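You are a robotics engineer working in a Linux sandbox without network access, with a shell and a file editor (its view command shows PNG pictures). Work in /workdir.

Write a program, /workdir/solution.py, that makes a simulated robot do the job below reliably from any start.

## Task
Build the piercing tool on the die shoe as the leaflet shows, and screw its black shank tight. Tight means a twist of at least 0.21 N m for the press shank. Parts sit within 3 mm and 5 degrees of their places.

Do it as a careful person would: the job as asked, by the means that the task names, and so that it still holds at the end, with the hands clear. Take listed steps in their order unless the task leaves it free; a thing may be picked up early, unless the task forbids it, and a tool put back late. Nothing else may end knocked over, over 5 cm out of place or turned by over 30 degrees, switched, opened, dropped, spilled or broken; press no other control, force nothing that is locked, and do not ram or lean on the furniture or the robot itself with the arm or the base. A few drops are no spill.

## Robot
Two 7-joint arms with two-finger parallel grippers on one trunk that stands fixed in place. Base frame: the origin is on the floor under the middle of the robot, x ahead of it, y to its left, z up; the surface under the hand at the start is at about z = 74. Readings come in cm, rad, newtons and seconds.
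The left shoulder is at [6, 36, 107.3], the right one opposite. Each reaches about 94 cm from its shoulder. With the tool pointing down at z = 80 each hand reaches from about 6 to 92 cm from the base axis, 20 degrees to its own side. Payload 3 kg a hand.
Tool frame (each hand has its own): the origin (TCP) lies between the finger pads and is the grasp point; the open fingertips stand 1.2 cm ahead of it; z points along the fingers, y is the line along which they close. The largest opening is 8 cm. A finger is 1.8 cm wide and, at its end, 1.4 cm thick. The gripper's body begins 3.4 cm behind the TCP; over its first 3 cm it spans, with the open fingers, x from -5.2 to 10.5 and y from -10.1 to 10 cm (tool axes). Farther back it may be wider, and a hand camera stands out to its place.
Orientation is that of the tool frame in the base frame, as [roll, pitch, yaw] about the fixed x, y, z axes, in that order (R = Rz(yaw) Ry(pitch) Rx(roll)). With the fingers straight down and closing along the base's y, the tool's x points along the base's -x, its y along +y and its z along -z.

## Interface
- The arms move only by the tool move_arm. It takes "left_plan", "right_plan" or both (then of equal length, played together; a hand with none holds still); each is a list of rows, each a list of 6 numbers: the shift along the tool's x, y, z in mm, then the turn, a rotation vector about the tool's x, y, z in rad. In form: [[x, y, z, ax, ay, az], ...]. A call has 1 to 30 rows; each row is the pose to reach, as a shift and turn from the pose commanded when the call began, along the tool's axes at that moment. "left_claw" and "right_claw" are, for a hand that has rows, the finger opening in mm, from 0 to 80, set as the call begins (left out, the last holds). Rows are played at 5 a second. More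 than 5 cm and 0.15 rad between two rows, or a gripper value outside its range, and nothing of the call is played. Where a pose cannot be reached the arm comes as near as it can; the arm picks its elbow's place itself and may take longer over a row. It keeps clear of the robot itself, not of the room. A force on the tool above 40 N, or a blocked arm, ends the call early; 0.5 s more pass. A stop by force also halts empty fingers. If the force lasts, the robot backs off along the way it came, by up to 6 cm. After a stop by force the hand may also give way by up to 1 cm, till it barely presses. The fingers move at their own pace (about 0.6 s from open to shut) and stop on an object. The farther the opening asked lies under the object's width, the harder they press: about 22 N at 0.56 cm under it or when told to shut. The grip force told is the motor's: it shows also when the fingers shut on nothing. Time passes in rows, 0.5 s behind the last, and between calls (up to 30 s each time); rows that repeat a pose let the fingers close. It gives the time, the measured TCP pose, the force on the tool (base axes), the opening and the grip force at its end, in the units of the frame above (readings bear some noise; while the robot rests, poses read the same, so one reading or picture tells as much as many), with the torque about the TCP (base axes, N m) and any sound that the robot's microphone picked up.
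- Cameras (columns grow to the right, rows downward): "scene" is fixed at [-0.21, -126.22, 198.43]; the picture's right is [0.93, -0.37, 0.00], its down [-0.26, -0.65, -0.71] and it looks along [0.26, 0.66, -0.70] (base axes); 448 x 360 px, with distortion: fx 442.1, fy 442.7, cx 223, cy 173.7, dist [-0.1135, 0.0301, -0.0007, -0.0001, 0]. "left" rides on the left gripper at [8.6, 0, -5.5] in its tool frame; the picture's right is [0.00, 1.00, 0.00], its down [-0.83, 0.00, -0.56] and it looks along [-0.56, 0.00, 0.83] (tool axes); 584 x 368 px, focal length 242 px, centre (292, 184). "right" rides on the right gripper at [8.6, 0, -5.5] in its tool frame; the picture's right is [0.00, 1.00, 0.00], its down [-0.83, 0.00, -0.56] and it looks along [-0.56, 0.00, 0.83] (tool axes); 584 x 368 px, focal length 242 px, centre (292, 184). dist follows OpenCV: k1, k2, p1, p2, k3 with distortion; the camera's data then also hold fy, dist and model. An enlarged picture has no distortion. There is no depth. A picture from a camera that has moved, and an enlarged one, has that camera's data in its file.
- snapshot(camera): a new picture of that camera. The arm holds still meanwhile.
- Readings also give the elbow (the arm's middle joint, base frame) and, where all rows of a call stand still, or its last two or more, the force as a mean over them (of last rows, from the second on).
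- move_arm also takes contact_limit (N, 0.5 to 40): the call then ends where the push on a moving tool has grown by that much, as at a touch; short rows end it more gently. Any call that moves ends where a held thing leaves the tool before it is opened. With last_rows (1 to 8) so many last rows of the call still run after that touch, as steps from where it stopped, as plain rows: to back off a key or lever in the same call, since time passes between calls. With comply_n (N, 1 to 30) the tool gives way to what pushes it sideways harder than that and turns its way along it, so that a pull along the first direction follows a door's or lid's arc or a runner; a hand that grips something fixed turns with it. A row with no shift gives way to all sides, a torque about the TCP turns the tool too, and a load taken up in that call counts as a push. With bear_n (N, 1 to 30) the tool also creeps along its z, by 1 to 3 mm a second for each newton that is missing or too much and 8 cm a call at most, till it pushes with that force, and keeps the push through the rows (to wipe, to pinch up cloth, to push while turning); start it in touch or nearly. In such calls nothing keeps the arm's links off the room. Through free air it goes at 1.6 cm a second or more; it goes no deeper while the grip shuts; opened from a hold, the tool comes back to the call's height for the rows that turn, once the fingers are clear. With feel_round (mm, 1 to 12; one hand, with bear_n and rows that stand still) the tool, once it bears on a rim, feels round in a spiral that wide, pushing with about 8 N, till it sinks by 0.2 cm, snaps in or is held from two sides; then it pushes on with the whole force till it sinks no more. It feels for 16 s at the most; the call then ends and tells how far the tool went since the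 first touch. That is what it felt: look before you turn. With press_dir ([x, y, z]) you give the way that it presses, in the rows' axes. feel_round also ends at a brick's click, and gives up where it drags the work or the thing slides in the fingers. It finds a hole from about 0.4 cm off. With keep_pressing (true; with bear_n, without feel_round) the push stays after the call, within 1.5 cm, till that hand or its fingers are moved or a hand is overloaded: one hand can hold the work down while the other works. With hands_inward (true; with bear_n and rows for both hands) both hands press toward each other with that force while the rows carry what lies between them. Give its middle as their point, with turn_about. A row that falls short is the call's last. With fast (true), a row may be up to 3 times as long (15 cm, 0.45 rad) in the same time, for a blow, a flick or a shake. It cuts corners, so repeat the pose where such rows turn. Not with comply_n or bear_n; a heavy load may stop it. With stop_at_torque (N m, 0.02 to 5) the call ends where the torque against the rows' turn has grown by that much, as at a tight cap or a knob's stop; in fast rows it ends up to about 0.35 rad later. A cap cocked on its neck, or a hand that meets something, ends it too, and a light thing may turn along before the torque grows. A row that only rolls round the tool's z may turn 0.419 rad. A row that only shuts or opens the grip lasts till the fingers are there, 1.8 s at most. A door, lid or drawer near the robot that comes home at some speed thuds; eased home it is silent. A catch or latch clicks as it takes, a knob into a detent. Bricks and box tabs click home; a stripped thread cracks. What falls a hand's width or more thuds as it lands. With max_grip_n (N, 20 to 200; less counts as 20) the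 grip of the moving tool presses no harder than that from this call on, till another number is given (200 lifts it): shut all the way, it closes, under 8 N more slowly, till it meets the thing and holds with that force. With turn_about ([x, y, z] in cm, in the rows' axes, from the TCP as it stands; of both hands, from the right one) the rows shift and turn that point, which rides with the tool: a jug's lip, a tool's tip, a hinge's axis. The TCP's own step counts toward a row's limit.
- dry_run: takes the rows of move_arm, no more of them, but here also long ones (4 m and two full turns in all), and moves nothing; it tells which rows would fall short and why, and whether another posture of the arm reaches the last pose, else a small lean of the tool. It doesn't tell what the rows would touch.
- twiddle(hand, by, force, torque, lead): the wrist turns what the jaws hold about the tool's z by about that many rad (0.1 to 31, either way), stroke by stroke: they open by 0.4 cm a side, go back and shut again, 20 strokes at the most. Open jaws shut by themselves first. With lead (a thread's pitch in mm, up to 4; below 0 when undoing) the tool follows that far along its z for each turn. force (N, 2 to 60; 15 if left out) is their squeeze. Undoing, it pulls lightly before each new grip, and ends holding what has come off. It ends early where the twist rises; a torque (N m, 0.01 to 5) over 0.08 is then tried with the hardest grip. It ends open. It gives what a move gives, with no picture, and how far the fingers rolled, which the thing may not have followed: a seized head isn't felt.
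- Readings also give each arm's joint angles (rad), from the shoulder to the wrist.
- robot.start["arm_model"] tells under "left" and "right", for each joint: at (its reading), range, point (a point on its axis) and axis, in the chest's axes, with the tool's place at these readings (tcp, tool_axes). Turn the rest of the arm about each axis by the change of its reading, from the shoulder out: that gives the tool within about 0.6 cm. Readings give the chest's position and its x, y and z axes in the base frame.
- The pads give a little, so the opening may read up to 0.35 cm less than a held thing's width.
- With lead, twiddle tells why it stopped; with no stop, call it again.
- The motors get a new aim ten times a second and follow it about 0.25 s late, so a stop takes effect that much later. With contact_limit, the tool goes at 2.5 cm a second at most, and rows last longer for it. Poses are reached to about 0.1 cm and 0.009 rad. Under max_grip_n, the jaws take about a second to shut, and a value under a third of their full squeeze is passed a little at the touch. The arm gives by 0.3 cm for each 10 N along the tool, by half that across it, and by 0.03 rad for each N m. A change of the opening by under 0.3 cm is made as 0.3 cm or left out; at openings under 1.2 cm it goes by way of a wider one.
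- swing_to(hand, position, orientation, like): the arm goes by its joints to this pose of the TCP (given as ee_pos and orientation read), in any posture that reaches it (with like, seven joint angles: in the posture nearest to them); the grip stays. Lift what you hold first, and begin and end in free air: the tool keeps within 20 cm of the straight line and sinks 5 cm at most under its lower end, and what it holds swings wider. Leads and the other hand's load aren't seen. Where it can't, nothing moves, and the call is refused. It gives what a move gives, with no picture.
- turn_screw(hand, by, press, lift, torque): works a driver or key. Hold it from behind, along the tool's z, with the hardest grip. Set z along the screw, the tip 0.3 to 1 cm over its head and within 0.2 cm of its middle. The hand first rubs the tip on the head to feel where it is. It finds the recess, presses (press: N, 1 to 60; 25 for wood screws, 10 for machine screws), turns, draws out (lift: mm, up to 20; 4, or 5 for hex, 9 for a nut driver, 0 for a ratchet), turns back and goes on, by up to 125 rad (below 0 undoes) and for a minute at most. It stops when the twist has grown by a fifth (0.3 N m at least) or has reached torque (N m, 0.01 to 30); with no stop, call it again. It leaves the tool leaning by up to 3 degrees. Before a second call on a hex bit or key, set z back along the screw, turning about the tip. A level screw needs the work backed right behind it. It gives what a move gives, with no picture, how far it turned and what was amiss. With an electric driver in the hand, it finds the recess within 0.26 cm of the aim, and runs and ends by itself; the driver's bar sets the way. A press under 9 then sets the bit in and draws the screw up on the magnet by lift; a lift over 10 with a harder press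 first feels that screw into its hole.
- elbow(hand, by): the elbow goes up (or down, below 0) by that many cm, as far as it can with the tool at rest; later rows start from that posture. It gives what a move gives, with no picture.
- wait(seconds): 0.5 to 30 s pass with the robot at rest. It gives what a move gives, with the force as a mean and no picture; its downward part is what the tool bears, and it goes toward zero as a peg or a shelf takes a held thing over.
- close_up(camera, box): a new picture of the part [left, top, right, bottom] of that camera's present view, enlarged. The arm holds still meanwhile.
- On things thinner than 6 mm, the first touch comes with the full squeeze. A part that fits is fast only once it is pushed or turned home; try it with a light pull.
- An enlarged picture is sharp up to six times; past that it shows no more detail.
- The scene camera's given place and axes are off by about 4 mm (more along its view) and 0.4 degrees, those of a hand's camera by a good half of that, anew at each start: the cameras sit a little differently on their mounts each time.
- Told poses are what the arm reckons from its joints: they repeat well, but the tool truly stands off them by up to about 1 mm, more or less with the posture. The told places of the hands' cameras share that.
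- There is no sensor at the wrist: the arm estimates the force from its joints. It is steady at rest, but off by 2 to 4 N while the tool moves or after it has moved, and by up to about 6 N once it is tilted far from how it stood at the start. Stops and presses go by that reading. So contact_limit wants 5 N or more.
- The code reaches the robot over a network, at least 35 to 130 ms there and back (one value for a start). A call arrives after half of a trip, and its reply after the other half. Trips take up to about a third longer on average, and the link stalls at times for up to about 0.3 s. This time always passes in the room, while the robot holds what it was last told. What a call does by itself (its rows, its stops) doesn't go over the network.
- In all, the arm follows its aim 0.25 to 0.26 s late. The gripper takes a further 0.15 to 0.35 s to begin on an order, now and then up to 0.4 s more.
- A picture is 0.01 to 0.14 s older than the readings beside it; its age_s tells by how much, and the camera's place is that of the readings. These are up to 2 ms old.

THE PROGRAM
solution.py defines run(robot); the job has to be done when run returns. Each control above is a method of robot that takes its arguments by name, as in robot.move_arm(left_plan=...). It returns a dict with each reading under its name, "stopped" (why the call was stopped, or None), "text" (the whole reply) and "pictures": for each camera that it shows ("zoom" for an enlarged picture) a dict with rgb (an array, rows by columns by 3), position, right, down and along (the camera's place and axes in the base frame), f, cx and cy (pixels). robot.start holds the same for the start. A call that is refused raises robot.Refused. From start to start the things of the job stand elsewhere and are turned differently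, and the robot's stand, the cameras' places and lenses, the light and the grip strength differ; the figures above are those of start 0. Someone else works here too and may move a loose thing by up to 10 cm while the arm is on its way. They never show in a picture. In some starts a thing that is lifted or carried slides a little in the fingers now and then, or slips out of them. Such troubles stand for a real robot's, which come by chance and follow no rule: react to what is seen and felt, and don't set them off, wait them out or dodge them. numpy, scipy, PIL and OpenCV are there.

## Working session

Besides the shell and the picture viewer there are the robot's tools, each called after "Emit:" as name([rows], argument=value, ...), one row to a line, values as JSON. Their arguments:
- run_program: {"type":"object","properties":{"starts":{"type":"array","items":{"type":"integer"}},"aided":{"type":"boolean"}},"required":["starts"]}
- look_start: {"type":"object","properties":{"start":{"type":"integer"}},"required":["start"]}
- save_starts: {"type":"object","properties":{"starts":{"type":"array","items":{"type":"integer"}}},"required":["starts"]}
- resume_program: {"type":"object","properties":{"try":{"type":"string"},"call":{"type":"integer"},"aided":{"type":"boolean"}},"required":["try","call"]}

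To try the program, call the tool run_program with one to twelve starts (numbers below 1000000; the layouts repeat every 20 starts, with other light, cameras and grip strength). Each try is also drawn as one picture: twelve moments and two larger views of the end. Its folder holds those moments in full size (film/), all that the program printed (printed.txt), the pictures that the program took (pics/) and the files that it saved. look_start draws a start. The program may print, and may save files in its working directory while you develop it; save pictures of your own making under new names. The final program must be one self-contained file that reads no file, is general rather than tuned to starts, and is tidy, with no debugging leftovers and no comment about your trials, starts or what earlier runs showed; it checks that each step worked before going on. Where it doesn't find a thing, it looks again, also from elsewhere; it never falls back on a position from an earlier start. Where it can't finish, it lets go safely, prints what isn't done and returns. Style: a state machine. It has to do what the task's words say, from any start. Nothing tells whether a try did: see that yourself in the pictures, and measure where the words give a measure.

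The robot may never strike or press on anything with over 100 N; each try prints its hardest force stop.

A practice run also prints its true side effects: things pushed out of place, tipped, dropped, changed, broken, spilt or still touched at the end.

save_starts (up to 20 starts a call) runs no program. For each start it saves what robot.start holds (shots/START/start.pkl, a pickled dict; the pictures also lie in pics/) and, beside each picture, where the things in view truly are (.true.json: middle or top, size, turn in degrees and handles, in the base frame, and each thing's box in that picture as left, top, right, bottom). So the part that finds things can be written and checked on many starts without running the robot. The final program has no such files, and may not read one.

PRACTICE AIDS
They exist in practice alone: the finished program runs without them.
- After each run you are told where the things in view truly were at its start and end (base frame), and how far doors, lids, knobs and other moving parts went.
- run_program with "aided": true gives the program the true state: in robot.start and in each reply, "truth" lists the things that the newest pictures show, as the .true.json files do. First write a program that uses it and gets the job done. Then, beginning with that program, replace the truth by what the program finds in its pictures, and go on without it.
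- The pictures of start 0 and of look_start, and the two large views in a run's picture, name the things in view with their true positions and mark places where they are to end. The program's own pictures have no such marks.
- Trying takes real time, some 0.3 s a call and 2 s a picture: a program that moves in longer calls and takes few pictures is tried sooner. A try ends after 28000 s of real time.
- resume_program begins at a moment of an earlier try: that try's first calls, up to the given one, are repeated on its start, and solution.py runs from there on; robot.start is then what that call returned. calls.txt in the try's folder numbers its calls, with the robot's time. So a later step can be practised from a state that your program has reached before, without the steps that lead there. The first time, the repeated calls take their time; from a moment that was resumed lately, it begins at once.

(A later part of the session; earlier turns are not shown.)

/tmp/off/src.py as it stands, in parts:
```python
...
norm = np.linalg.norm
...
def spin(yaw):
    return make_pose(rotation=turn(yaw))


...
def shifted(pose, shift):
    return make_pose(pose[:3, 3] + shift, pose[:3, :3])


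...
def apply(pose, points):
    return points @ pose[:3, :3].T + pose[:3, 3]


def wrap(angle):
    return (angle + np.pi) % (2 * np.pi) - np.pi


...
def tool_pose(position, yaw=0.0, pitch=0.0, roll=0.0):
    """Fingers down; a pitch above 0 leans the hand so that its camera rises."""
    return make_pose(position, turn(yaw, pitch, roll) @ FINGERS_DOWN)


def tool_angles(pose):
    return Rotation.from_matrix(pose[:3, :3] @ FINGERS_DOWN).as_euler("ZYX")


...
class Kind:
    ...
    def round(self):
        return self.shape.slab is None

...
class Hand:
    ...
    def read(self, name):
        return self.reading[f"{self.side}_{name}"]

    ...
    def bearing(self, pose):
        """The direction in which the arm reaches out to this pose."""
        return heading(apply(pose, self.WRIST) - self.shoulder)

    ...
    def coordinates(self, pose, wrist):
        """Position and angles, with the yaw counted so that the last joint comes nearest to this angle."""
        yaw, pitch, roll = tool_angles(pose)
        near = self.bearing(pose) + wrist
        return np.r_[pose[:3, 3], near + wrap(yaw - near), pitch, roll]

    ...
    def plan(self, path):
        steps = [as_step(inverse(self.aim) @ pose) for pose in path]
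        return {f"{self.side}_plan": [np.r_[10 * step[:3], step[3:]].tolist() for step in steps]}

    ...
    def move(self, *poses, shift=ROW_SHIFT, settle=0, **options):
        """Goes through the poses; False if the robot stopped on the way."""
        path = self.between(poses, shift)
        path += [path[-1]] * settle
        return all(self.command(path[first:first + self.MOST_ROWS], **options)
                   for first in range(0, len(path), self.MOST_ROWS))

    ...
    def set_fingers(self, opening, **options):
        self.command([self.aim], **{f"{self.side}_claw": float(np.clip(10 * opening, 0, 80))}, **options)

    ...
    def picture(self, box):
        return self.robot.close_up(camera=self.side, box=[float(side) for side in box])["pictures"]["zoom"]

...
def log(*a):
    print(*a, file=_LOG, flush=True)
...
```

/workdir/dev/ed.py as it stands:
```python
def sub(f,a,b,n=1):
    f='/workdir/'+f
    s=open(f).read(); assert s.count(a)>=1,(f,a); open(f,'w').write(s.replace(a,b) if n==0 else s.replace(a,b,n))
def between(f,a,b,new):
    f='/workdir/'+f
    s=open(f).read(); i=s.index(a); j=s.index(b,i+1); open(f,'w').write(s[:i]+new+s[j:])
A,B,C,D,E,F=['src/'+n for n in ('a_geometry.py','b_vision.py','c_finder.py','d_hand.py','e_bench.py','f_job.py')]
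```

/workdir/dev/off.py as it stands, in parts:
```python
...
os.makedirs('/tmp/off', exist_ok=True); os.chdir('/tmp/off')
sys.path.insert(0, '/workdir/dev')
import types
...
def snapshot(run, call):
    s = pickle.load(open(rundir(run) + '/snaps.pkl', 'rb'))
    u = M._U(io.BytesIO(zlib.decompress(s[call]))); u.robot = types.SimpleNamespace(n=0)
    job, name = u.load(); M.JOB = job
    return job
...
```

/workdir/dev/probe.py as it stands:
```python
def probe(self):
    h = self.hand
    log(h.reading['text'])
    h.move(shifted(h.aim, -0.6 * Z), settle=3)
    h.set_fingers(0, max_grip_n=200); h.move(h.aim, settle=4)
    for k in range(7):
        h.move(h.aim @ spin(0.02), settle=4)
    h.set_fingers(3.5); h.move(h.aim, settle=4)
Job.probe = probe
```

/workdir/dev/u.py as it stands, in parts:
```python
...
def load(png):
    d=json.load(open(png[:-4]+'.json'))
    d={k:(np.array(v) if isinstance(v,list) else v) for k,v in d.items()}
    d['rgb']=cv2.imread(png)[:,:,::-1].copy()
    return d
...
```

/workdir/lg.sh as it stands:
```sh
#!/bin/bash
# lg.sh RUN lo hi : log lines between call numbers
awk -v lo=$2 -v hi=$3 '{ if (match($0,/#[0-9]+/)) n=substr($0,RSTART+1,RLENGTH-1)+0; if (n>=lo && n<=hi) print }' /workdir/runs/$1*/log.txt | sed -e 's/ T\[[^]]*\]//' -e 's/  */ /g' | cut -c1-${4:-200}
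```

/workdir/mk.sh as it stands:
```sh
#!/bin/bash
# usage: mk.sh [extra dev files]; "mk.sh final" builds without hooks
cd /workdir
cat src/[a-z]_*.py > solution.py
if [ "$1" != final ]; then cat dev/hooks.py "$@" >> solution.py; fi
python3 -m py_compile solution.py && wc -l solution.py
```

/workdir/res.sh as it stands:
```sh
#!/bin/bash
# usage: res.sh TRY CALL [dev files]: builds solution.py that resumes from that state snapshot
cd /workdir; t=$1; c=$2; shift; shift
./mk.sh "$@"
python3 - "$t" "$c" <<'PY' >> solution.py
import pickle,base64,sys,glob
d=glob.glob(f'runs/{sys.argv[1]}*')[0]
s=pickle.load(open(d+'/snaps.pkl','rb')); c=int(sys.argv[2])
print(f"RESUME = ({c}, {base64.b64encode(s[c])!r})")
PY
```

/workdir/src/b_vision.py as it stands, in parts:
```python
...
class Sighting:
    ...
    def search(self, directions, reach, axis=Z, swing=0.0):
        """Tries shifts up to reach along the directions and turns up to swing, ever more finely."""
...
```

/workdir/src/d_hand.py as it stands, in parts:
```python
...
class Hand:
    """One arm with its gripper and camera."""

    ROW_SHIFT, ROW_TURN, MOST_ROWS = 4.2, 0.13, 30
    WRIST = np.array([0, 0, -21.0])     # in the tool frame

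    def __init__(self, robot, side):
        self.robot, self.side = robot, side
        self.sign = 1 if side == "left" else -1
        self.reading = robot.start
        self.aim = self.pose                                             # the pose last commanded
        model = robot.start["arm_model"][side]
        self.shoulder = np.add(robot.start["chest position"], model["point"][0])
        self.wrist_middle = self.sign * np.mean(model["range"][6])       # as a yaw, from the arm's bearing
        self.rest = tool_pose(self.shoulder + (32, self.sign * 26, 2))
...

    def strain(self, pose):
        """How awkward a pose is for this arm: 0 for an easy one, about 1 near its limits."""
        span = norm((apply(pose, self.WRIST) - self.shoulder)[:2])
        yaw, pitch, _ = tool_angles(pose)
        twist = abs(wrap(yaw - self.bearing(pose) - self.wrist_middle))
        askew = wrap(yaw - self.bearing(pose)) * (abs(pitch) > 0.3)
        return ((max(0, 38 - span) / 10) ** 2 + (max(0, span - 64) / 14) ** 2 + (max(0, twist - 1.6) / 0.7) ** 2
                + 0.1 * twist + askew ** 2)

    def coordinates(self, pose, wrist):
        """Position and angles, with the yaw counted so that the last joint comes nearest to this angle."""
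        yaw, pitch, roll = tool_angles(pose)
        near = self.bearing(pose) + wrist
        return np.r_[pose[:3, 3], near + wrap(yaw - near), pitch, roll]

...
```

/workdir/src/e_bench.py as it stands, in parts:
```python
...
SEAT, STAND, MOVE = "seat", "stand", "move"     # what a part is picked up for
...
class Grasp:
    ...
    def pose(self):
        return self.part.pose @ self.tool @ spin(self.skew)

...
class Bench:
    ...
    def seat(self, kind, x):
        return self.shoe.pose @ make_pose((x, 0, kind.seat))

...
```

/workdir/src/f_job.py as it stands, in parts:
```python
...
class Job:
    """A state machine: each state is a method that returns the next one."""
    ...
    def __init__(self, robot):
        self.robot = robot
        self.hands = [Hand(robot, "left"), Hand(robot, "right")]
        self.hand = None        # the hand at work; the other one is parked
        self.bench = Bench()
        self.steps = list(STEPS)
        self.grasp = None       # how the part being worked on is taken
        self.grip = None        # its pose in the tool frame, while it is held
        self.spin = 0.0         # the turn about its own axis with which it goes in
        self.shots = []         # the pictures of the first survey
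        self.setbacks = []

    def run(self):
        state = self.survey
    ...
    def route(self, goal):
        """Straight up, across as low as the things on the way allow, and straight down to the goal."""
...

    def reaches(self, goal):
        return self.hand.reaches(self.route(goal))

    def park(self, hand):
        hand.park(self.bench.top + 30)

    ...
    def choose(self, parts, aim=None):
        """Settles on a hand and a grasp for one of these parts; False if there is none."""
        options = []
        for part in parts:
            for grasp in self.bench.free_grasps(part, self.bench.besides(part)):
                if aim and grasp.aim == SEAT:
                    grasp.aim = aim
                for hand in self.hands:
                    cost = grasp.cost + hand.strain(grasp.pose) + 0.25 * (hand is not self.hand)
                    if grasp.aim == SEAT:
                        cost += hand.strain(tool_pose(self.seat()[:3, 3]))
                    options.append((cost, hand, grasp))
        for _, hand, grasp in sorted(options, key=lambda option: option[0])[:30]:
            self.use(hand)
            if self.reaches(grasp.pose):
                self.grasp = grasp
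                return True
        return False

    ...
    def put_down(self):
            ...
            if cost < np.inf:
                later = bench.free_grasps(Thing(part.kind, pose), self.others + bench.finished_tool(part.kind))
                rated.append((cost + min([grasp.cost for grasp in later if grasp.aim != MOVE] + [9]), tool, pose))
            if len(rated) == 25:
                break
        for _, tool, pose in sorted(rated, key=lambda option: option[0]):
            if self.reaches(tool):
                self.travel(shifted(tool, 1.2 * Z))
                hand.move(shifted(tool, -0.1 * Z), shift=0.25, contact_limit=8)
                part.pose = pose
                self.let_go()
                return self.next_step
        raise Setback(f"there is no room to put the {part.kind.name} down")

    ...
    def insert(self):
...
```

```bash
cd /workdir; grep -E "#406 |#424 |#442 " runs/024*/log.txt | grep reach | cut -c1-600; grep -c . runs/024*/log.txt; grep -E "dry|swing" runs/024*/log.txt | cut -c1-230; grep STATE runs/024*/log.txt | tail -32 | cut -c1-70 | paste - - 
```

```text
    #406 588s  r {'contact_limit': 12} p[ 48.81 -30.24  78.91] a[ -0.27 -56.2    0.16] F[ 0.  -0.8 -1.6] T[ 0.   -0.24  0.23] o3.72 g0.0 el129 right hand out of reach, approached as far as the arm can: row 1 (row 1: joint 6 at its end (1 is at the shoulder); short by 0.6 cm and 0.0 rad)
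    #424 619s  r {'contact_limit': 12} p[ 48.86 -30.2   78.72] a[ -0.27 -55.9    0.36] F[ 0.1 -2.9 -0.6] T[ 0.12 -0.19  0.16] o3.72 g0.0 el129 right hand out of reach, approached as far as the arm can: row 1 (row 1: joint 6 at its end (1 is at the shoulder); short by 0.3 cm and 0.0 rad)
    #442 652s  r {'contact_limit': 12} p[ 48.79 -30.46  78.59] a[ -0.27 -55.9   -1.06] F[ 0.6 -2.5  0.2] T[ 0.2  -0.04  0.27] o3.72 g0.0 el129 right hand out of reach, approached as far as the arm can: row 1 (row 1: joint 6 at its end (1 is at the shoulder); short by 0.6 cm and 0.0 rad)
486
    #218 332s swing_to r {'hand': 'right', 'position': [38.01, -62.01, 109.31], 'orientation': [3.141592653589793, 0.0, 3.141592653589793], 'like': [-0.182, -0.48, -0.454, 2.45, -0.223, 1.138, -0.496]} p[ 38.02 -62.05 109.29] a[-0
    #398 577s swing_to r {'hand': 'right', 'position': [38.01, -62.01, 109.31], 'orientation': [3.141592653589793, 0.0, 3.141592653589793], 'like': [-0.182, -0.48, -0.454, 2.45, -0.223, 1.138, -0.496]} p[ 38.03 -62.   109.3 ] a[-0
    #416 608s swing_to r {'hand': 'right', 'position': [38.01, -62.01, 109.31], 'orientation': [3.141592653589793, 0.0, 3.141592653589793], 'like': [-0.182, -0.48, -0.454, 2.45, -0.223, 1.138, -0.496]} p[ 38.07 -62.01 109.29] a[ 0
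    #434 641s swing_to r {'hand': 'right', 'position': [38.01, -62.01, 109.31], 'orientation': [3.141592653589793, 0.0, 3.141592653589793], 'like': [-0.182, -0.48, -0.454, 2.45, -0.223, 1.138, -0.496]} p[ 38.   -61.96 109.31] a[ 0
STATE check piercing punch seat #326 real 568 cpu 60	STATE next_step piercing punch seat #327 real 568 cpu 60
STATE approach piercing punch seat #328 real 569 cpu 61	STATE take piercing punch seat #331 real 572 cpu 61
STATE carry piercing punch seat #337 real 578 cpu 61	STATE insert piercing punch seat #339 real 582 cpu 62
STATE check piercing punch seat #345 real 590 cpu 62	STATE next_step piercing punch seat #346 real 591 cpu 62
STATE approach blue top plate seat #347 real 591 cpu 62	STATE take blue top plate seat #351 real 594 cpu 62
STATE carry blue top plate seat #358 real 601 cpu 63	STATE insert blue top plate seat #360 real 605 cpu 63
STATE check blue top plate seat #366 real 621 cpu 63	STATE next_step blue top plate seat #368 real 623 cpu 63
STATE approach press shank move #369 real 623 cpu 64	STATE take press shank move #372 real 625 cpu 64
STATE put_down press shank move #378 real 631 cpu 64	STATE next_step press shank move #384 real 643 cpu 66
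STATE approach press shank stand #385 real 644 cpu 66	STATE recover press shank stand #388 real 649 cpu 66
STATE next_step  #398 real 666 cpu 69	STATE approach press shank stand #399 real 666 cpu 69
STATE take press shank stand #402 real 671 cpu 69	STATE recover press shank stand #406 real 674 cpu 69
STATE next_step  #416 real 692 cpu 73	STATE approach press shank stand #417 real 693 cpu 73
STATE take press shank stand #420 real 697 cpu 73	STATE recover press shank stand #424 real 700 cpu 73
STATE next_step  #434 real 717 cpu 77	STATE approach press shank stand #435 real 717 cpu 77
STATE take press shank stand #438 real 720 cpu 77	STATE recover press shank stand #442 real 723 cpu 77
```

```bash
cd /workdir; python3 - <<'EOF'
import pickle,numpy as np
np.set_printoptions(precision=2,suppress=True,linewidth=200)
s=pickle.load(open('shots/0/start.pkl','rb'))
for side in ('left','right'):
    m=s['arm_model'][side]
    for k,v in m.items(): print(side,k,np.array(v).tolist())
EOF
tail -3 runs/024*/calls.txt | cut -c1-300
```

```text
left at [0.18064, 0.10943, 0.08901, 2.09562, -0.01169, 0.93811, 0.27402]
left range [[-2.86234, 2.86234], [-1.72788, 1.72788], [-2.86234, 2.86234], [0.10472, 3.03687], [-2.86234, 2.86234], [-0.57596, 3.12414], [-3.64774, 2.07694]]
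left point [[6.0, 36.0, 0.0], [6.0, 36.0, 0.0], [9.39, 35.38, 31.41], [17.3, 33.19, 30.51], [51.79, 23.52, 14.42], [51.79, 23.52, 14.42], [60.25, 21.12, 3.71]]
left axis [[0.0, 0.0, -1.0], [0.1797, 0.9837, 0.0], [-0.1074, 0.0196, -0.994], [0.2658, 0.964, -0.0097], [-0.7753, 0.2198, 0.5922], [0.2725, 0.9622, -0.0003], [0.0011, 0.0, 1.0]]
left slides [False, False, False, False, False, False, False]
left tcp [60.24, 21.12, -6.29]
left tool_axes [[-1.0, 0.002, 0.0011], [0.002, 1.0, 0.0], [-0.0011, 0.0, -1.0]]
right at [0.05777, 0.00384, 0.01833, 2.07048, 0.0, 1.06709, 0.07662]
right range [[-2.86234, 2.86234], [-1.72788, 1.72788], [-2.86234, 2.86234], [0.10472, 3.03687], [-2.86234, 2.86234], [-0.57596, 3.12414], [-3.64774, 2.07694]]
right point [[6.0, -36.0, 0.0], [6.0, -36.0, 0.0], [6.12, -35.99, 31.6], [14.35, -35.37, 31.57], [51.85, -32.5, 20.27], [51.85, -32.5, 20.27], [60.63, -31.83, 9.57]]
right axis [[0.0, 0.0, 1.0], [-0.0578, 0.9983, 0.0], [0.0038, 0.0002, 1.0], [-0.0761, 0.9971, 0.0001], [0.8734, 0.0667, -0.4824], [-0.0761, 0.9971, 0.0], [0.0002, 0.0, -1.0]]
right slides [False, False, False, False, False, False, False]
right tcp [60.63, -31.83, -0.43]
right tool_axes [[-1.0, 0.0004, -0.0002], [0.0004, 1.0, 0.0], [0.0002, 0.0, -1.0]]
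440 649.9 s close_up
441 650.8 s move_arm
442 651.5 s move_arm
```

```bash
cd /workdir; python3 - <<'EOF'
import sys; sys.path.insert(0,'/workdir/dev')
from ed import *
between(D,'    def strain(self, pose):','    def coordinates(','''    def wrist_bend(self, pose):
        """About the angle from the forearm to the tool with the elbow upright: below 0, it is bent outward."""
        offset = apply(pose, self.WRIST) - self.shoulder
        span = norm(offset[:2])
        tilt = np.arctan2(-pose[:2, 2] @ offset[:2] / span, -pose[2, 2])
        out, up = span - self.WRIST_LINK * np.cos(tilt), offset[2] + self.WRIST_LINK * np.sin(tilt)
        far = np.hypot(out, up)
        corner = np.arccos(np.clip((self.FOREARM ** 2 + far ** 2 - self.UPPER_ARM ** 2) / (2 * self.FOREARM * far), -1, 1))
        return np.arctan2(up, out) - corner - self.FOREARM_KINK + np.pi / 2 + tilt

    def strain(self, pose):
        """How awkward a pose is for this arm: 0 for an easy one, about 1 near its limits."""
        span = norm((apply(pose, self.WRIST) - self.shoulder)[:2])
        yaw, pitch, _ = tool_angles(pose)
        askew = wrap(yaw - self.bearing(pose))
        twist = abs(wrap(askew - self.wrist_middle))
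        excess = ((38 - span) / 10, (span - 64) / 14, (twist - 1.6) / 0.7, (-0.2 - self.wrist_bend(pose)) / 0.25)
        return sum(max(0, part) ** 2 for part in excess) + 0.1 * twist + askew ** 2 * (abs(pitch) > 0.3)

''')
sub(D,'''    WRIST = np.array([0, 0, -21.0])     # in the tool frame
''','''    WRIST = np.array([0, 0, -21.0])     # in the tool frame
    UPPER_ARM, FOREARM, WRIST_LINK, FOREARM_KINK = 32.7, 39.3, 8.8, 0.21
''')
sub(F,'''    def reaches(self, goal):
        return self.hand.reaches(self.route(goal))
''','''    def reaches(self, goal):
        """Whether the hand gets there, and could go a little lower and lean a little more."""
        beyond = tool_pose(goal[:3, 3] - Z, *tool_angles(goal) * (1, 1.12, 1))
        return self.hand.reaches(self.route(goal) + [beyond])
''')
sub(F,'''        self.setbacks = []

    def run''','''        self.setbacks = []      # what has gone wrong in the present step
        self.tried = []         # the hands and poses with which its parts have been gone for

    def run''')
sub(F,'''                    if grasp.aim == SEAT:
                        cost += hand.strain(tool_pose(self.seat()[:3, 3]))
''','''                    cost += sum(1.5 for other, pose in self.tried
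                                if other is hand and np.allclose(pose, grasp.pose, atol=0.3))
                    if grasp.aim == SEAT:
                        cost += hand.strain(tool_pose(self.seat()[:3, 3]))
''')
sub(F,'''                self.grasp = grasp
                return True''','''                self.grasp = grasp
                self.tried.append((hand, grasp.pose))
                return True''')
sub(F,'''        self.setbacks = []
        return self.next_step''','''        self.setbacks, self.tried = [], []
        return self.next_step''')
sub(F,'hand.move(shifted(tool, -0.1 * Z), shift=0.25','hand.move(shifted(tool, -0.18 * Z), shift=0.25')
EOF
cat > t3.py <<'EOF'
import sys,re,time; sys.path.insert(0,'/workdir/dev')
from off import *
job=snapshot('024',399); h=job.hand
for p in (tool_pose((48.8,-30.2,78.9),-0.27,-0.56), tool_pose((60.65,-31.83,106.86)), tool_pose((60,-30,75.7),0,-0.56), tool_pose((70,-30,75.7),0,-0.56), tool_pose((50,-30,77),0,0.95)):
    print(h.wrist_bend(p), h.strain(p))
EOF
python3 t3.py; grep STATE runs/024*/log.txt | grep -n "shank" | head -2; ./res.sh 024 368 dev/probe.py
```

```text
-0.6112634337464304 3.3558516807462913
1.0749699724846722 0.08617520172566634
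-0.5179468513179477 1.7293538922107567
-0.30334609946511415 0.2735815744054502
1.5324363515371502 0.09797154771446683
19:STATE approach press shank move #123 real 238 cpu 46
20:STATE take press shank move #126 real 241 cpu 46
1616 solution.py
```

Emit:
resume_program(try="024_start23", call=368)

```text
start 23: the program ran to its end; ended at 798 s after 92 calls; force stops 0; side effects: none; picture: runs/025_start23/film.png
truly, at the start (base frame, cm): guide pillar middle [56.7, 32.6, 80.8], turned -100.0 degrees; die button middle [28.2, -12.0, 75.2], turned -94.0 degrees; bronze pillar collar middle [54.1, 1.8, 74.8], turned 149.0 degrees; red rubber spring middle [31.5, 6.2, 75.5], turned -45.0 degrees; piercing punch middle [47.7, 10.6, 77.1], turned 60.0 degrees; guide pillar middle [55.9, 27.9, 80.8], turned -100.0 degrees; die button middle [30.4, -1.9, 75.2], turned 127.0 degrees; bronze pillar collar middle [36.6, 25.6, 74.8], turned -15.0 degrees; red rubber spring middle [30.2, 13.4, 75.5], turned 94.0 degrees; piercing punch middle [39.6, 12.5, 77.1], turned 115.0 degrees; yellow stripper plate middle [29.5, -26.8, 74.5], turned -90.0 degrees; punch plate middle [45.2, -41.8, 76.6], turned 122.0 degrees; blue top plate middle [57.4, -23.3, 74.6], turned 11.0 degrees; press shank middle [42.8, -21.3, 75.4], turned 80.0 degrees; pillar block middle [55.5, 25.5, 75.7], turned -100.0 degrees; leaflet middle [72.6, 6.1, 87.3], turned -91.0 degrees
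truly, at the end (base frame, cm): guide pillar middle [42.0, -12.0, 80.8], turned -46.0 degrees; bronze pillar collar middle [42.0, 2.0, 77.6], turned 180.0 degrees; red rubber spring middle [41.9, -12.0, 80.9], turned -61.0 degrees; guide pillar middle [42.0, 2.0, 80.8], turned -29.0 degrees; red rubber spring middle [42.0, 2.0, 80.9], turned -25.0 degrees; yellow stripper plate middle [42.0, -5.0, 78.9], turned -90.0 degrees; punch plate middle [42.0, -5.0, 85.0], turned 90.0 degrees; blue top plate middle [42.0, -5.0, 85.5], turned 89.0 degrees; press shank middle [42.0, -5.0, 88.1], turned -145.0 degrees
```

```bash
cd /workdir; grep -n "STATE" runs/025*/log.txt | cut -c1-60 | paste - - -; sed -n '/STATE set_on/,$p' runs/025*/log.txt | grep -v "^left_\|^right_\|^chest\|^time" | cut -c1-260 | sed -e 's/  */ /g'
```

```text
1:STATE next_step blue top plate seat #368 real 0 cpu 1	2:STATE approach press shank move #369 real 0 cpu 1	6:STATE take press shank move #372 real 3 cpu 1
13:STATE put_down press shank move #378 real 10 cpu 1	20:STATE next_step press shank move #384 real 25 cpu 3	26:STATE approach press shank move #390 real 32 cpu 3
30:STATE take press shank move #393 real 36 cpu 3	37:STATE put_down press shank move #399 real 42 cpu 4	44:STATE next_step press shank move #405 real 56 cpu 6
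45:STATE approach press shank stand #406 real 57 cpu 6	49:STATE take press shank stand #409 real 61 cpu 6	56:STATE put_down press shank stand #415 real 67 cpu 6
61:STATE next_step press shank stand #420 real 94 cpu 8	64:STATE approach press shank seat #423 real 100 cpu 8	69:STATE take press shank seat #427 real 107 cpu 9
76:STATE carry press shank seat #433 real 114 cpu 9	78:STATE set_on press shank seat #435 real 121 cpu 9	84:STATE screw press shank seat #439 real 138 cpu 9
128:STATE check press shank seat #458 real 613 cpu 10	130:STATE next_step press shank seat #459 real 614 cpu 10	131:STATE finish press shank seat #459 real 614 cpu 10
STATE set_on press shank seat #435 real 121 cpu 9
 SEE measure_grip press shank sc 0.82 n [145] at [42.07 -4.93 89.71] d [ 0.12 0.01 -0.03] r [ 0.11 -0.84 0. ]
 GRIP [-0.1 0.01 3.32] was [0.02 0. 3.29] turn [-0.1 -0.84 -0. ]
 #437 647s r p[41.92 -4.97 92.06] a[ 0. 0.9 -0.04] F[ 0.8 -3.9 -2.5] T[ 0.17 -0.04 0.18] o2.43 g37.0 el139
 #438 648s r p[41.91 -4.96 91.43] a[ 0. 0.9 -0.04] F[-1.5 -1.5 -1.5] T[-0.14 -0.28 0.22] o2.43 g37.2 el138
 #439 651s r {'contact_limit': 7} p[41.92 -4.96 90.03] a[0. 0.9 0.36] F[-0.5 -2.4 -0.8] T[ 0.16 -0.25 0.2 ] o2.43 g37.7 el138 stopped in row 12 (right hand): contact
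STATE screw press shank seat #439 real 138 cpu 9
 #440 652s r {'right_claw': 37.0} p[41.91 -4.95 90.03] a[ 0. 0.4 -0.36] F[-0.6 -3.1 -0.9] T[ 0.2 -0.17 0.15] o3.76 g0.1 el138
 #441 654s r {'contact_limit': 12} p[41.91 -4.95 90.03] a[ 0. 0.4 -0.36] F[-0.7 -3.1 -1. ] T[ 0.2 -0.19 0.15] o3.76 g0.0 el138
 #442 717s twiddle r {'hand': 'right', 'by': 31, 'force': 22, 'torque': 0.3, 'lead': 1.5} p[41.95 -4.95 89.55] a[-1.05 -0.2 -0.06] F[ 0.2 -1.2 -0.6] T[-0.1 -0.13 0.03] o3.84 g0.0 el138 fingers rolled: 16.755 strokes: 6
 #443 772s twiddle r {'hand': 'right', 'by': 31, 'force': 22, 'torque': 0.3, 'lead': 1.5} p[41.99 -4.96 89.37] a[ 0.7 0.9 -0.36] F[ 0.1 -1.9 0.9] T[ 0.15 -0.08 0.11] o3.91 g0.1 el138 fingers rolled: 8.395 strokes: 6 stopped: the twist at the wrist rose
fingers rolled: 8.395
strokes: 6
stopped: the twist at the wrist rose to the torque asked for
 #444 774s r p[42.01 -4.95 88.78] a[ 0.7 0.9 -0.36] F[ 0.5 -1.8 -1. ] T[ 0.07 -0.02 0.11] o3.91 g0.1 el138
 #445 775s r {'right_claw': 0.0, 'max_grip_n': 200} p[42.02 -4.95 88.78] a[ 0.7 0.9 -0.16] F[ 1. -2.3 -0.8] T[0.1 0.01 0.1 ] o2.74 g36.6 el138
 #446 776s r p[42.02 -4.95 88.78] a[ 0.7 0.9 -0.16] F[ 1.1 -2.4 -0.9] T[ 0.1 -0.02 0.16] o2.74 g37.1 el138
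 #447 778s r p[42. -4.95 88.78] a[ 0.68 0.9 -0.16] F[-0.6 -2. -1.5] T[ 0. -0.06 0.28] o2.74 g37.0 el138
 #448 780s r p[42. -4.95 88.78] a[ 0.66 0.9 -0.16] F[-0.1 -2. -1.1] T[-0.05 -0.01 0.32] o2.74 g36.7 el138
 #449 781s r p[42. -4.95 88.78] a[ 0.64 0.9 -0.16] F[ 0.3 -2.1 -0.9] T[ 0.06 -0.03 0.35] o2.74 g37.1 el138
 #450 783s r p[42. -4.95 88.78] a[ 0.62 0.9 -0.36] F[-0.8 -1.9 -1.4] T[ 0.09 -0.1 0.43] o2.74 g37.2 el138
 #451 784s r p[42. -4.94 88.78] a[ 0.6 0.9 -0.36] F[-0.2 -2.1 -1.2] T[ 0.01 -0.06 0.54] o2.74 g36.0 el138
 #452 786s r p[42. -4.94 88.78] a[ 0.58 0.9 -0.36] F[ 0.8 -3.2 -1.2] T[0.08 0.03 0.39] o2.74 g36.6 el138
 #453 788s r p[42. -4.94 88.78] a[ 0.56 0.9 -0.36] F[ 1.3 -2.4 -0.2] T[0.02 0.13 0.32] o2.74 g36.6 el138
 #454 789s r {'right_claw': 35.0} p[42.01 -4.95 88.78] a[ 0.55 0.9 -0.36] F[ 1.1 -2.3 -0.3] T[0.07 0.14 0.16] o3.53 g0.0 el138
 #455 791s r p[42.01 -4.94 88.78] a[ 0.55 0.9 -0.36] F[ 1.1 -2.3 -0.2] T[0.07 0.13 0.16] o3.53 g0.1 el138
 #456 792s r {'right_claw': 32.0} p[42.01 -4.94 88.78] a[ 0.55 0.9 -0.36] F[ 1.1 -2.3 -0.2] T[0.07 0.14 0.16] o3.23 g0.1 el138
 #457 794s r p[41.96 -4.96 94.78] a[ 0.55 0.9 -0.36] F[ 0.7 -2.6 -1.9] T[-0.01 -0.02 -0.08] o3.23 g0.0 el139
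 SEE height_over_seat press shank sc 0.85 n [200] at [42.05 -4.92 86.1 ] d [ 0.06 0.03 -0.01] r [ 0.22 -0.55 0. ]
STATE check press shank seat #458 real 613 cpu 10
 SEE height_over_seat press shank sc 0.87 n [226] at [42.05 -4.92 86.12] d [0.06 0.02 0.01] r [ 0.32 -0.76 -0. ]
STATE next_step press shank seat #459 real 614 cpu 10
STATE finish press shank seat #459 real 614 cpu 10
 #460 798s r p[ 37.83 -62.01 109.33] a[0. 0. 0.06] F[ 0.7 -0.4 -0.6] T[-0.1 0. 0.01] o3.23 g0.0 el139
```

```bash
cd /workdir; grep -n twiddle runs/025*/calls.txt; cat > dev/x.py <<'EOF'
def experiment(self):
    h = self.hand; h.aim = h.pose
    def yaw():
        p = h.picture((200, 100, 400, 226)); t = [t for t in p['truth'] or [] if t['name'] == 'press shank']
        return [(t[0]['yaw'], t[0]['centre'][2]) if t else None]
    h.move(shifted(h.aim, -0.6 * Z), settle=3)
    log('Y', yaw())
    for k in range(4):
        h.move(h.aim @ spin(0.03), settle=4); log('free', h.read('torque')[2], tool_angles(h.pose)[0])
    h.set_fingers(0, max_grip_n=200); h.move(h.aim, settle=4); log('shut', h.read('torque')[2], yaw())
    for k in range(14):
        h.move(h.aim @ spin(0.015), settle=4); log('turn', h.read('torque')[2], round(tool_angles(h.pose)[0], 3), yaw())
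    h.set_fingers(3.6); h.move(h.aim, settle=4); log('open', h.read('torque')[2], yaw())
    for k in range(4):
        h.move(h.aim @ spin(-0.03), settle=4); log('free', h.read('torque')[2], tool_angles(h.pose)[0])
    h.set_fingers(0, max_grip_n=200); h.move(h.aim, settle=4); log('shut', h.read('torque')[2], yaw())
    for k in range(14):
        h.move(h.aim @ spin(-0.015), settle=4); log('undo', h.read('torque')[2], round(tool_angles(h.pose)[0], 3), yaw())
Job.screw = experiment
EOF
./res.sh 025 439 dev/x.py
```

```text
442:442 716.8 s twiddle
443:443 772.4 s twiddle
1626 solution.py
```

Emit:
resume_program(try="025_start23", call=443, aided=true)

```text
start 23: the program ran to its end; ended at 729 s after 75 calls; force stops 0; side effects: none; picture: runs/026_start23/film.png
truly, at the start (base frame, cm): guide pillar middle [56.7, 32.6, 80.8], turned -100.0 degrees; die button middle [28.2, -12.0, 75.2], turned -94.0 degrees; bronze pillar collar middle [54.1, 1.8, 74.8], turned 149.0 degrees; red rubber spring middle [31.5, 6.2, 75.5], turned -45.0 degrees; piercing punch middle [47.7, 10.6, 77.1], turned 60.0 degrees; guide pillar middle [55.9, 27.9, 80.8], turned -100.0 degrees; die button middle [30.4, -1.9, 75.2], turned 127.0 degrees; bronze pillar collar middle [36.6, 25.6, 74.8], turned -15.0 degrees; red rubber spring middle [30.2, 13.4, 75.5], turned 94.0 degrees; piercing punch middle [39.6, 12.5, 77.1], turned 115.0 degrees; yellow stripper plate middle [29.5, -26.8, 74.5], turned -90.0 degrees; punch plate middle [45.2, -41.8, 76.6], turned 122.0 degrees; blue top plate middle [57.4, -23.3, 74.6], turned 11.0 degrees; press shank middle [42.8, -21.3, 75.4], turned 80.0 degrees; pillar block middle [55.5, 25.5, 75.7], turned -100.0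 degrees; leaflet middle [72.6, 6.1, 87.3], turned -91.0 degrees
truly, at the end (base frame, cm): guide pillar middle [42.0, -12.0, 80.8], turned -45.0 degrees; bronze pillar collar middle [42.0, 2.0, 77.6], turned 179.0 degrees; red rubber spring middle [42.0, -12.1, 80.9], turned -60.0 degrees; guide pillar middle [42.0, 2.0, 80.8], turned -30.0 degrees; red rubber spring middle [42.0, 2.0, 80.9], turned -26.0 degrees; yellow stripper plate middle [42.0, -5.0, 78.9], turned -90.0 degrees; punch plate middle [42.0, -5.0, 85.0], turned 90.0 degrees; blue top plate middle [42.0, -5.1, 85.5], turned 90.0 degrees; press shank middle [27.4, -3.4, 75.4], turned 8.0 degrees; die shoe middle [42.0, -5.0, 75.4], turned -90.0 degrees; leaflet middle [72.6, 6.1, 87.3], turned -91.0 degrees; pillar block middle [55.5, 25.5, 75.7], turned -100.0 degrees
```

```bash
cd /workdir; grep -E "^(Y|free|shut|turn|open|undo)" runs/026*/log.txt | paste - - ; grep -i "sound\|crack\|click" runs/026*/log.txt | head
```

```text
Y [(8.0, 75.4)]	free 0.03 -0.02659265358979302
free -0.04 -0.05959265358979339	free -0.03 -0.08559265358979319
free 0.04 -0.12459265358979332	shut 0.04 [(8.0, 75.4)]
turn -0.01 -0.133 [(8.0, 75.4)]	turn 0.05 -0.147 [(8.0, 75.4)]
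turn 0.15 -0.164 [(8.0, 75.4)]	turn 0.15 -0.18 [(8.0, 75.4)]
turn 0.1 -0.194 [(8.0, 75.4)]	turn 0.14 -0.212 [(8.0, 75.4)]
turn 0.09 -0.225 [(8.0, 75.4)]	turn 0.08 -0.241 [(8.0, 75.4)]
turn 0.14 -0.255 [(8.0, 75.4)]	turn 0.1 -0.273 [(8.0, 75.4)]
turn 0.08 -0.281 [(8.0, 75.4)]	turn 0.1 -0.295 [(8.0, 75.4)]
turn 0.05 -0.311 [(8.0, 75.4)]	turn 0.05 -0.328 [(8.0, 75.4)]
open 0.06 [(8.0, 75.4)]	free 0.15 -0.30159265358979337
free 0.18 -0.2715926535897931	free 0.07 -0.2425926535897932
free 0.15 -0.2095926535897933	shut 0.15 [(8.0, 75.4)]
undo 0.12 -0.192 [(8.0, 75.4)]	undo 0.11 -0.184 [(8.0, 75.4)]
undo 0.12 -0.166 [(8.0, 75.4)]	undo 0.02 -0.149 [(8.0, 75.4)]
undo 0.07 -0.135 [(8.0, 75.4)]	undo -0.01 -0.119 [(8.0, 75.4)]
undo -0.01 -0.105 [(8.0, 75.4)]	undo 0.08 -0.088 [(8.0, 75.4)]
undo 0.17 -0.079 [(8.0, 75.4)]	undo 0.1 -0.061 [(8.0, 75.4)]
undo -0.06 -0.044 [(8.0, 75.4)]	undo -0.04 -0.028 [(8.0, 75.4)]
undo 0.12 -0.014 [(8.0, 75.4)]	undo 0.19 0.001 [(8.0, 75.4)]
```

```bash
cd /workdir; ./lg.sh 025 378 421 170 | grep -v claw; sed -i 's/Job.screw = experiment/Job.probe = experiment/' dev/x.py; ./res.sh 024 368 dev/x.py
```

```text
 #378 540s r p[ 36.62 -25.46 78.99] a[1.95 0.2 0.16] F[ 0.8 -2.5 -4.3] o2.39 g36.1 el137
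STATE put_down press shank move #378 real 10 cpu 1
 SEE measure_grip press shank sc 0.72 n [178] at [ 37.79 -28.42 78.99] d [-0. 0.04 -0.13] r [1.63 0.65 0.03]
 GRIP [ 3.19 -0.01 -0.01] was [ 3.22 -0. -0.14] turn [ 0. -1.75 -0.03]
 #381 547s r p[36.21 23.4 76.81] a[-2.36 2.3 0.36] F[ 1.3 -1.2 -2.1] o2.39 g37.0 el123
 #382 549s r {'contact_limit': 8} p[36.28 23.44 75.47] a[-2.36 2.3 0.46] F[-0.6 -2.5 0. ] o2.39 g37.2 el122
 #384 552s r p[36.21 23.33 91.59] a[-2.36 2.3 0.46] F[-1.2 -1.8 -1.4] o3.19 g0.1 el130
STATE next_step press shank move #384 real 25 cpu 3
 #385 dry right right hand would fall short: row 9, 10 (row 9: joint 7 at its end (1 is at the shoulder); short by 0.0 cm and 1.344 rad; another posture of the arm re
 #386 dry right right hand would fall short: row 9, 10 (row 9: joint 7 at its end (1 is at the shoulder); short by 0.0 cm and 1.676 rad; another posture of the arm re
 #387 559s r p[ 37.93 -51.03 108.5 ] a[0.51 0.5 0.66] F[ 2.2 -0.5 -1.9] o3.19 g0.1 el133
 #388 560s r p[ 38.08 -62.09 109.25] a[0. 0. 0.36] F[-0.9 -0.9 -2. ] o3.19 g0.1 el136
 #389 562s swing_to r {'hand': 'right', 'position': [38.01, -62.01, 109.31], 'orientation': [3.141592653589793, 0.0, 3.141592653589793], 'like': [-0.182, -0.48, -0.454, 2
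STATE approach press shank move #390 real 32 cpu 3
 #392 568s l p[36.33 23.31 89.03] a[-2.36 0.3 -0.56] F[-0.2 -0.6 0.3] o3.69 g0.1 el139
 SEE measure press shank sc 0.68 n [215] at [38.23 25.97 75.53] d [-0.39 0.43 -0.02] r [ 0.06 -0.06 1.62]
STATE take press shank move #393 real 36 cpu 3
 #394 570s l p[35.96 23.79 79.95] a[-2.34 -0.4 0.04] F[ 1. -0.1 0.4] o3.69 g0.1 el138
 SEE measure press shank sc 0.66 n [202] at [38.21 25.97 75.54] d [-0.02 0. 0.01] r [ 0.01 -0.01 0.2 ]
 #396 571s l p[35.96 23.66 78.47] a[-2.34 -0.4 0.16] F[-0.2 -0.2 -0.5] o3.69 g0.1 el137
 #397 573s l {'contact_limit': 12} p[35.96 23.67 75.44] a[-2.34 -0.2 0.04] F[-1.2 -1.7 -0.1] o3.69 g0.0 el134
 #399 576s l p[35.92 23.66 78.95] a[-2.34 0.5 0.16] F[-1.8 -0.5 -2.9] o2.39 g36.7 el137
STATE put_down press shank move #399 real 42 cpu 4
 SEE measure_grip press shank sc 0.66 n [178] at [38.22 25.97 79.01] d [ 0. -0.02 -0.05] r [-0.68 0.67 -0.21]
 GRIP [ 3.22 0.02 -0.03] was [ 3.23 0. -0.08] turn [ 0.01 -0.95 0.21]
 #402 583s l p[ 36.16 -28.9 76.56] a[2.36 1.1 0.36] F[ 0.3 -1.7 -1.5] o2.39 g37.4 el119
 #403 585s l {'contact_limit': 8} p[ 36.2 -28.91 75.6 ] a[2.36 1.6 0.56] F[-1.7 -1. -0.4] o2.39 g36.7 el119 stopped in row 6 (left hand): contact
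 #405 588s l p[ 36.15 -28.86 91.54] a[2.36 1.6 0.56] F[-1.3 -0.9 -1. ] o3.19 g0.1 el127
STATE next_step press shank move #405 real 56 cpu 6
STATE approach press shank stand #406 real 57 cpu 6
 #408 596s l p[ 36.29 -28.93 89.08] a[-0.79 0.3 0.46] F[-1.9 -0.3 -1.7] o3.72 g0.1 el122
 SEE measure press shank sc 0.58 n [211] at [ 38.38 -31.13 75.56] d [-0.22 0.04 0.01] r [ 0.01 0.01 -0.74]
STATE take press shank stand #409 real 61 cpu 6
 #410 598s l p[ 36.2 -28.83 80.24] a[ -0.8 -55.5 0.66] F[-3. -1.4 -0.3] o3.72 g0.1 el120
 SEE measure press shank sc 0.71 n [223] at [ 38.39 -31.16 75.56] d [ 0.02 -0.03 0. ] r [0.1 0.1 0.19]
 #412 599s l p[ 36.13 -28.85 78.72] a[ -0.8 -55.4 0.56] F[-1.3 -2.2 -0.3] o3.72 g0.1 el119
 #413 601s l {'contact_limit': 12} p[ 36.14 -28.91 75.81] a[ -0.79 -55.4 0.56] F[-2. -2.2 -0.3] o3.72 g0.1 el117
 #415 603s l p[ 36.13 -28.88 79.27] a[ -0.79 -56.2 0.36] F[-0.3 -0.9 -2.3] o2.43 g36.9 el119
STATE put_down press shank stand #415 real 67 cpu 6
 #417 610s l p[34.58 21.14 78.42] a[ -0.4 107.9 0.16] F[-0.9 0.4 -0.9] o2.43 g37.5 el123
 #418 612s l {'contact_limit': 8} p[34.59 21.11 77.17] a[ -0.4 107.9 0.16] F[-0.5 0.6 3.8] o2.43 g37.4 el122
 #420 616s l p[36.25 20.4 91.5 ] a[ -0.4 107.7 0.16] F[-0.6 1.1 -1.5] o3.23 g0.0 el130
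STATE next_step press shank stand #420 real 94 cpu 8
 #421 620s l p[ 38.11 61.86 109.32] a[0. 0.3 0.06] F[-0.2 -1.5 -0.9] o3.23 g0.1 el138
1626 solution.py
```

Emit:
resume_program(try="024_start23", call=368, aided=true)

```text
start 23: the program ran to its end; ended at 864 s after 173 calls; force stops 0; side effects: none; picture: runs/027_start23/film.png
truly, at the start (base frame, cm): guide pillar middle [56.7, 32.6, 80.8], turned -100.0 degrees; die button middle [28.2, -12.0, 75.2], turned -94.0 degrees; bronze pillar collar middle [54.1, 1.8, 74.8], turned 149.0 degrees; red rubber spring middle [31.5, 6.2, 75.5], turned -45.0 degrees; piercing punch middle [47.7, 10.6, 77.1], turned 60.0 degrees; guide pillar middle [55.9, 27.9, 80.8], turned -100.0 degrees; die button middle [30.4, -1.9, 75.2], turned 127.0 degrees; bronze pillar collar middle [36.6, 25.6, 74.8], turned -15.0 degrees; red rubber spring middle [30.2, 13.4, 75.5], turned 94.0 degrees; piercing punch middle [39.6, 12.5, 77.1], turned 115.0 degrees; yellow stripper plate middle [29.5, -26.8, 74.5], turned -90.0 degrees; punch plate middle [45.2, -41.8, 76.6], turned 122.0 degrees; blue top plate middle [57.4, -23.3, 74.6], turned 11.0 degrees; press shank middle [42.8, -21.3, 75.4], turned 80.0 degrees; pillar block middle [55.5, 25.5, 75.7], turned -100.0 degrees; leaflet middle [72.6, 6.1, 87.3], turned -91.0 degrees
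truly, at the end (base frame, cm): guide pillar middle [42.0, -12.0, 80.8], turned -46.0 degrees; bronze pillar collar middle [42.0, 2.0, 77.6], turned 179.0 degrees; red rubber spring middle [42.0, -12.1, 80.9], turned -59.0 degrees; guide pillar middle [42.1, 2.0, 80.8], turned -29.0 degrees; red rubber spring middle [42.1, 2.0, 80.9], turned -27.0 degrees; yellow stripper plate middle [42.0, -5.0, 78.9], turned -90.0 degrees; punch plate middle [42.1, -5.0, 85.0], turned 89.0 degrees; blue top plate middle [42.1, -5.0, 85.5], turned 90.0 degrees; press shank middle [42.1, -5.0, 88.1], turned -163.0 degrees
```

```bash
cd /workdir; grep -E "^(Y|free|shut|turn|open|undo)" runs/027*/log.txt | cut -c1-40| paste - - - ; grep -i "sound\|crack\|click" runs/027*/log.txt | head -5 | cut -c1-200;  grep STATE runs/027*/log.txt | cut -c7-40 | paste - - - -
```

```text
Y [(-163.0, 88.1)]	free -0.13 0.4515926535897933	free -0.09 0.42259265358979337
free 0.0 0.3925926535897931	free 0.0 0.3615926535897934	shut 0.0 [(-163.0, 88.1)]
turn 0.21 0.351 [(-163.0, 88.1)]	turn 0.2 0.339 [(-163.0, 88.1)]	turn 0.28 0.323 [(-164.0, 88.1)]
turn 0.25 0.311 [(-164.0, 88.1)]	turn 0.27 0.292 [(-164.0, 88.1)]	turn 0.27 0.28 [(-164.0, 88.1)]
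turn 0.31 0.259 [(-164.0, 88.1)]	turn 0.26 0.246 [(-164.0, 88.1)]	turn 0.16 0.232 [(-164.0, 88.1)]
turn 0.29 0.218 [(-164.0, 88.1)]	turn 0.25 0.201 [(-164.0, 88.1)]	turn 0.49 0.189 [(-165.0, 88.1)]
turn 0.31 0.171 [(-165.0, 88.1)]	turn 0.29 0.156 [(-165.0, 88.1)]	open 0.1 [(-165.0, 88.1)]
free 0.24 0.179592653589793	free 0.15 0.21159265358979304	free 0.05 0.23759265358979337
free -0.04 0.27059265358979323	shut -0.02 [(-164.0, 88.1)]	undo -0.22 0.283 [(-164.0, 88.1)]
undo -0.17 0.295 [(-164.0, 88.1)]	undo -0.05 0.309 [(-164.0, 88.1)]	undo -0.08 0.323 [(-164.0, 88.1)]
undo -0.17 0.34 [(-164.0, 88.1)]	undo -0.06 0.355 [(-163.0, 88.1)]	undo -0.14 0.371 [(-163.0, 88.1)]
undo -0.03 0.386 [(-163.0, 88.1)]	undo -0.12 0.4 [(-163.0, 88.1)]	undo -0.12 0.416 [(-163.0, 88.1)]
undo 0.06 0.43 [(-163.0, 88.1)]	undo 0.08 0.445 [(-163.0, 88.1)]	undo -0.08 0.461 [(-163.0, 88.1)]
undo 0.0 0.484 [(-163.0, 88.1)]		
next_step blue top plate seat #368	approach press shank move #369 rea	take press shank move #372 real 3 	put_down press shank move #378 rea
next_step press shank move #384 re	approach press shank move #390 rea	take press shank move #393 real 35	put_down press shank move #399 rea
next_step press shank move #405 re	approach press shank move #408 rea	take press shank move #411 real 56	put_down press shank move #417 rea
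next_step press shank move #423 re	approach press shank stand #424 re	take press shank stand #427 real 7	put_down press shank stand #433 re
next_step press shank stand #438 r	approach press shank seat #441 rea	take press shank seat #445 real 11	carry press shank seat #451 real 1
set_on press shank seat #453 real 	screw press shank seat #457 real 1	check press shank seat #539 real 8	next_step press shank seat #540 re
finish press shank seat #540 real 			
```

```bash
cd /workdir; cat > dev/x.py <<'EOF'
import re
def experiment(self):
    for h in self.hands: self.park(h)
    for h in self.hands:
      for pitch, z in ((-0.56, 75.7), (1.0, 77.2)):
        log('MAP', h.side, pitch, 'askew = sign*k*pi/8, k=-8..7')
        for bearing in (-0.9, -0.2):
            for span in (36, 44, 52, 60, 68, 76):
                row = ''
                for k in range(-8, 8):
                    b = h.sign * bearing
                    p = np.r_[h.shoulder[:2] + span * np.array([np.cos(b), np.sin(b)]), z]
                    yaw = b + h.sign * k * np.pi / 8
                    poses = [tool_pose(np.r_[p[:2], 104], yaw), tool_pose(np.r_[p[:2], 89], yaw), tool_pose(p + 4.5 * Z, yaw, pitch), tool_pose(p - Z, yaw, pitch * 1.1)]
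                    path = h.between(poses); path = path[::-(len(path) // 24 + 1)][::-1]
                    t = self.robot.r.dry_run(**h.plan(path))['text']
                    m = re.search(r'joint (\d) at', t)
                    row += '.' if 'every row' in t else m.group(1) if m else 'x'
                log('ROW', bearing, span, row)
Job.survey = experiment
EOF
./mk.sh dev/x.py
```

```text
1627 solution.py
```

Emit:
run_program(starts=[23], aided=true)

```text
start 23: the program ran to its end; ended at 71 s after 770 calls; force stops 0; side effects: none; picture: runs/028_start23/film.png
truly, at the start (base frame, cm): guide pillar middle [56.7, 32.6, 80.8], turned -100.0 degrees; die button middle [28.2, -12.0, 75.2], turned -94.0 degrees; bronze pillar collar middle [54.1, 1.8, 74.8], turned 149.0 degrees; red rubber spring middle [31.5, 6.2, 75.5], turned -45.0 degrees; piercing punch middle [47.7, 10.6, 77.1], turned 60.0 degrees; guide pillar middle [55.9, 27.9, 80.8], turned -100.0 degrees; die button middle [30.4, -1.9, 75.2], turned 127.0 degrees; bronze pillar collar middle [36.6, 25.6, 74.8], turned -15.0 degrees; red rubber spring middle [30.2, 13.4, 75.5], turned 94.0 degrees; piercing punch middle [39.6, 12.5, 77.1], turned 115.0 degrees; yellow stripper plate middle [29.5, -26.8, 74.5], turned -90.0 degrees; punch plate middle [45.2, -41.8, 76.6], turned 122.0 degrees; blue top plate middle [57.4, -23.3, 74.6], turned 11.0 degrees; press shank middle [42.8, -21.3, 75.4], turned 80.0 degrees; pillar block middle [55.5, 25.5, 75.7], turned -100.0 degrees; leaflet middle [72.6, 6.1, 87.3], turned -91.0 degrees
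truly, at the end (base frame, cm): guide pillar middle [56.7, 32.6, 80.8], turned -100.0 degrees; die button middle [28.2, -12.0, 75.2], turned -94.0 degrees; bronze pillar collar middle [54.1, 1.8, 74.8], turned 149.0 degrees; red rubber spring middle [31.5, 6.2, 75.5], turned -45.0 degrees; piercing punch middle [47.7, 10.6, 77.1], turned 60.0 degrees; guide pillar middle [55.9, 27.9, 80.8], turned -100.0 degrees; die button middle [30.4, -1.9, 75.2], turned 127.0 degrees; bronze pillar collar middle [36.6, 25.6, 74.8], turned -15.0 degrees; red rubber spring middle [30.2, 13.4, 75.5], turned 94.0 degrees; piercing punch middle [39.6, 12.5, 77.1], turned 115.0 degrees; yellow stripper plate middle [29.5, -26.8, 74.5], turned -90.0 degrees; punch plate middle [45.2, -41.8, 76.6], turned 122.0 degrees; blue top plate middle [57.4, -23.3, 74.6], turned 11.0 degrees; press shank middle [42.8, -21.3, 75.4], turned 80.0 degrees
```

```bash
cd /workdir; grep -E "^(MAP|ROW)" runs/028*/log.txt | cut -c5- > /tmp/m.txt; paste <(sed -n 1,13p /tmp/m.txt | cut -c1-26) <(sed -n 14,26p /tmp/m.txt| cut -c1-26) <(sed -n 27,39p /tmp/m.txt| cut -c1-26) <(sed -n 40,52p /tmp/m.txt| cut -c1-26)
```

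```text
left -0.56 askew = sign*k*	left 1.0 askew = sign*k*pi	right -0.56 askew = sign*k	right 1.0 askew = sign*k*p
-0.9 36 xxx.......xx..xx	-0.9 36 xxx...........xx	-0.9 36 xxx.......xx..xx	-0.9 36 xxx...........xx
-0.9 44 x7x...........xx	-0.9 44 7x7...........xx	-0.9 44 x7x...........xx	-0.9 44 7x7...........xx
-0.9 52 xxx...........xx	-0.9 52 xxx...........xx	-0.9 52 xxx...........xx	-0.9 52 xxx...........xx
-0.9 60 xx7...........xx	-0.9 60 xx7....xxx....xx	-0.9 60 xx7...........xx	-0.9 60 xxx....xxx....xx
-0.9 68 x77...........xx	-0.9 68 7x7...xxxxx...xx	-0.9 68 x77...........xx	-0.9 68 xx7...xxxxx...xx
-0.9 76 x77x.........7xx	-0.9 76 777.xxxxxxxxx.xx	-0.9 76 777x.........7xx	-0.9 76 777.xxxxxxxx2.xx
-0.2 36 x...............	-0.2 36 x...............	-0.2 36 x...............	-0.2 36 x...............
-0.2 44 x...............	-0.2 44 x..............x	-0.2 44 x...............	-0.2 44 x..............x
-0.2 52 x.............xx	-0.2 52 x..............x	-0.2 52 x.............xx	-0.2 52 x..............x
-0.2 60 7.............xx	-0.2 60 7......xxx....xx	-0.2 60 x.............xx	-0.2 60 7......xxx....xx
-0.2 68 7x............77	-0.2 68 7.....xxxxx...77	-0.2 68 7x............x7	-0.2 68 7.....xxxxx...77
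-0.2 76 7xxx.........777	-0.2 76 7...xxxxxxxxx.77	-0.2 76 7xxx.........777	-0.2 76 7...xxxxxxxxx.77
```

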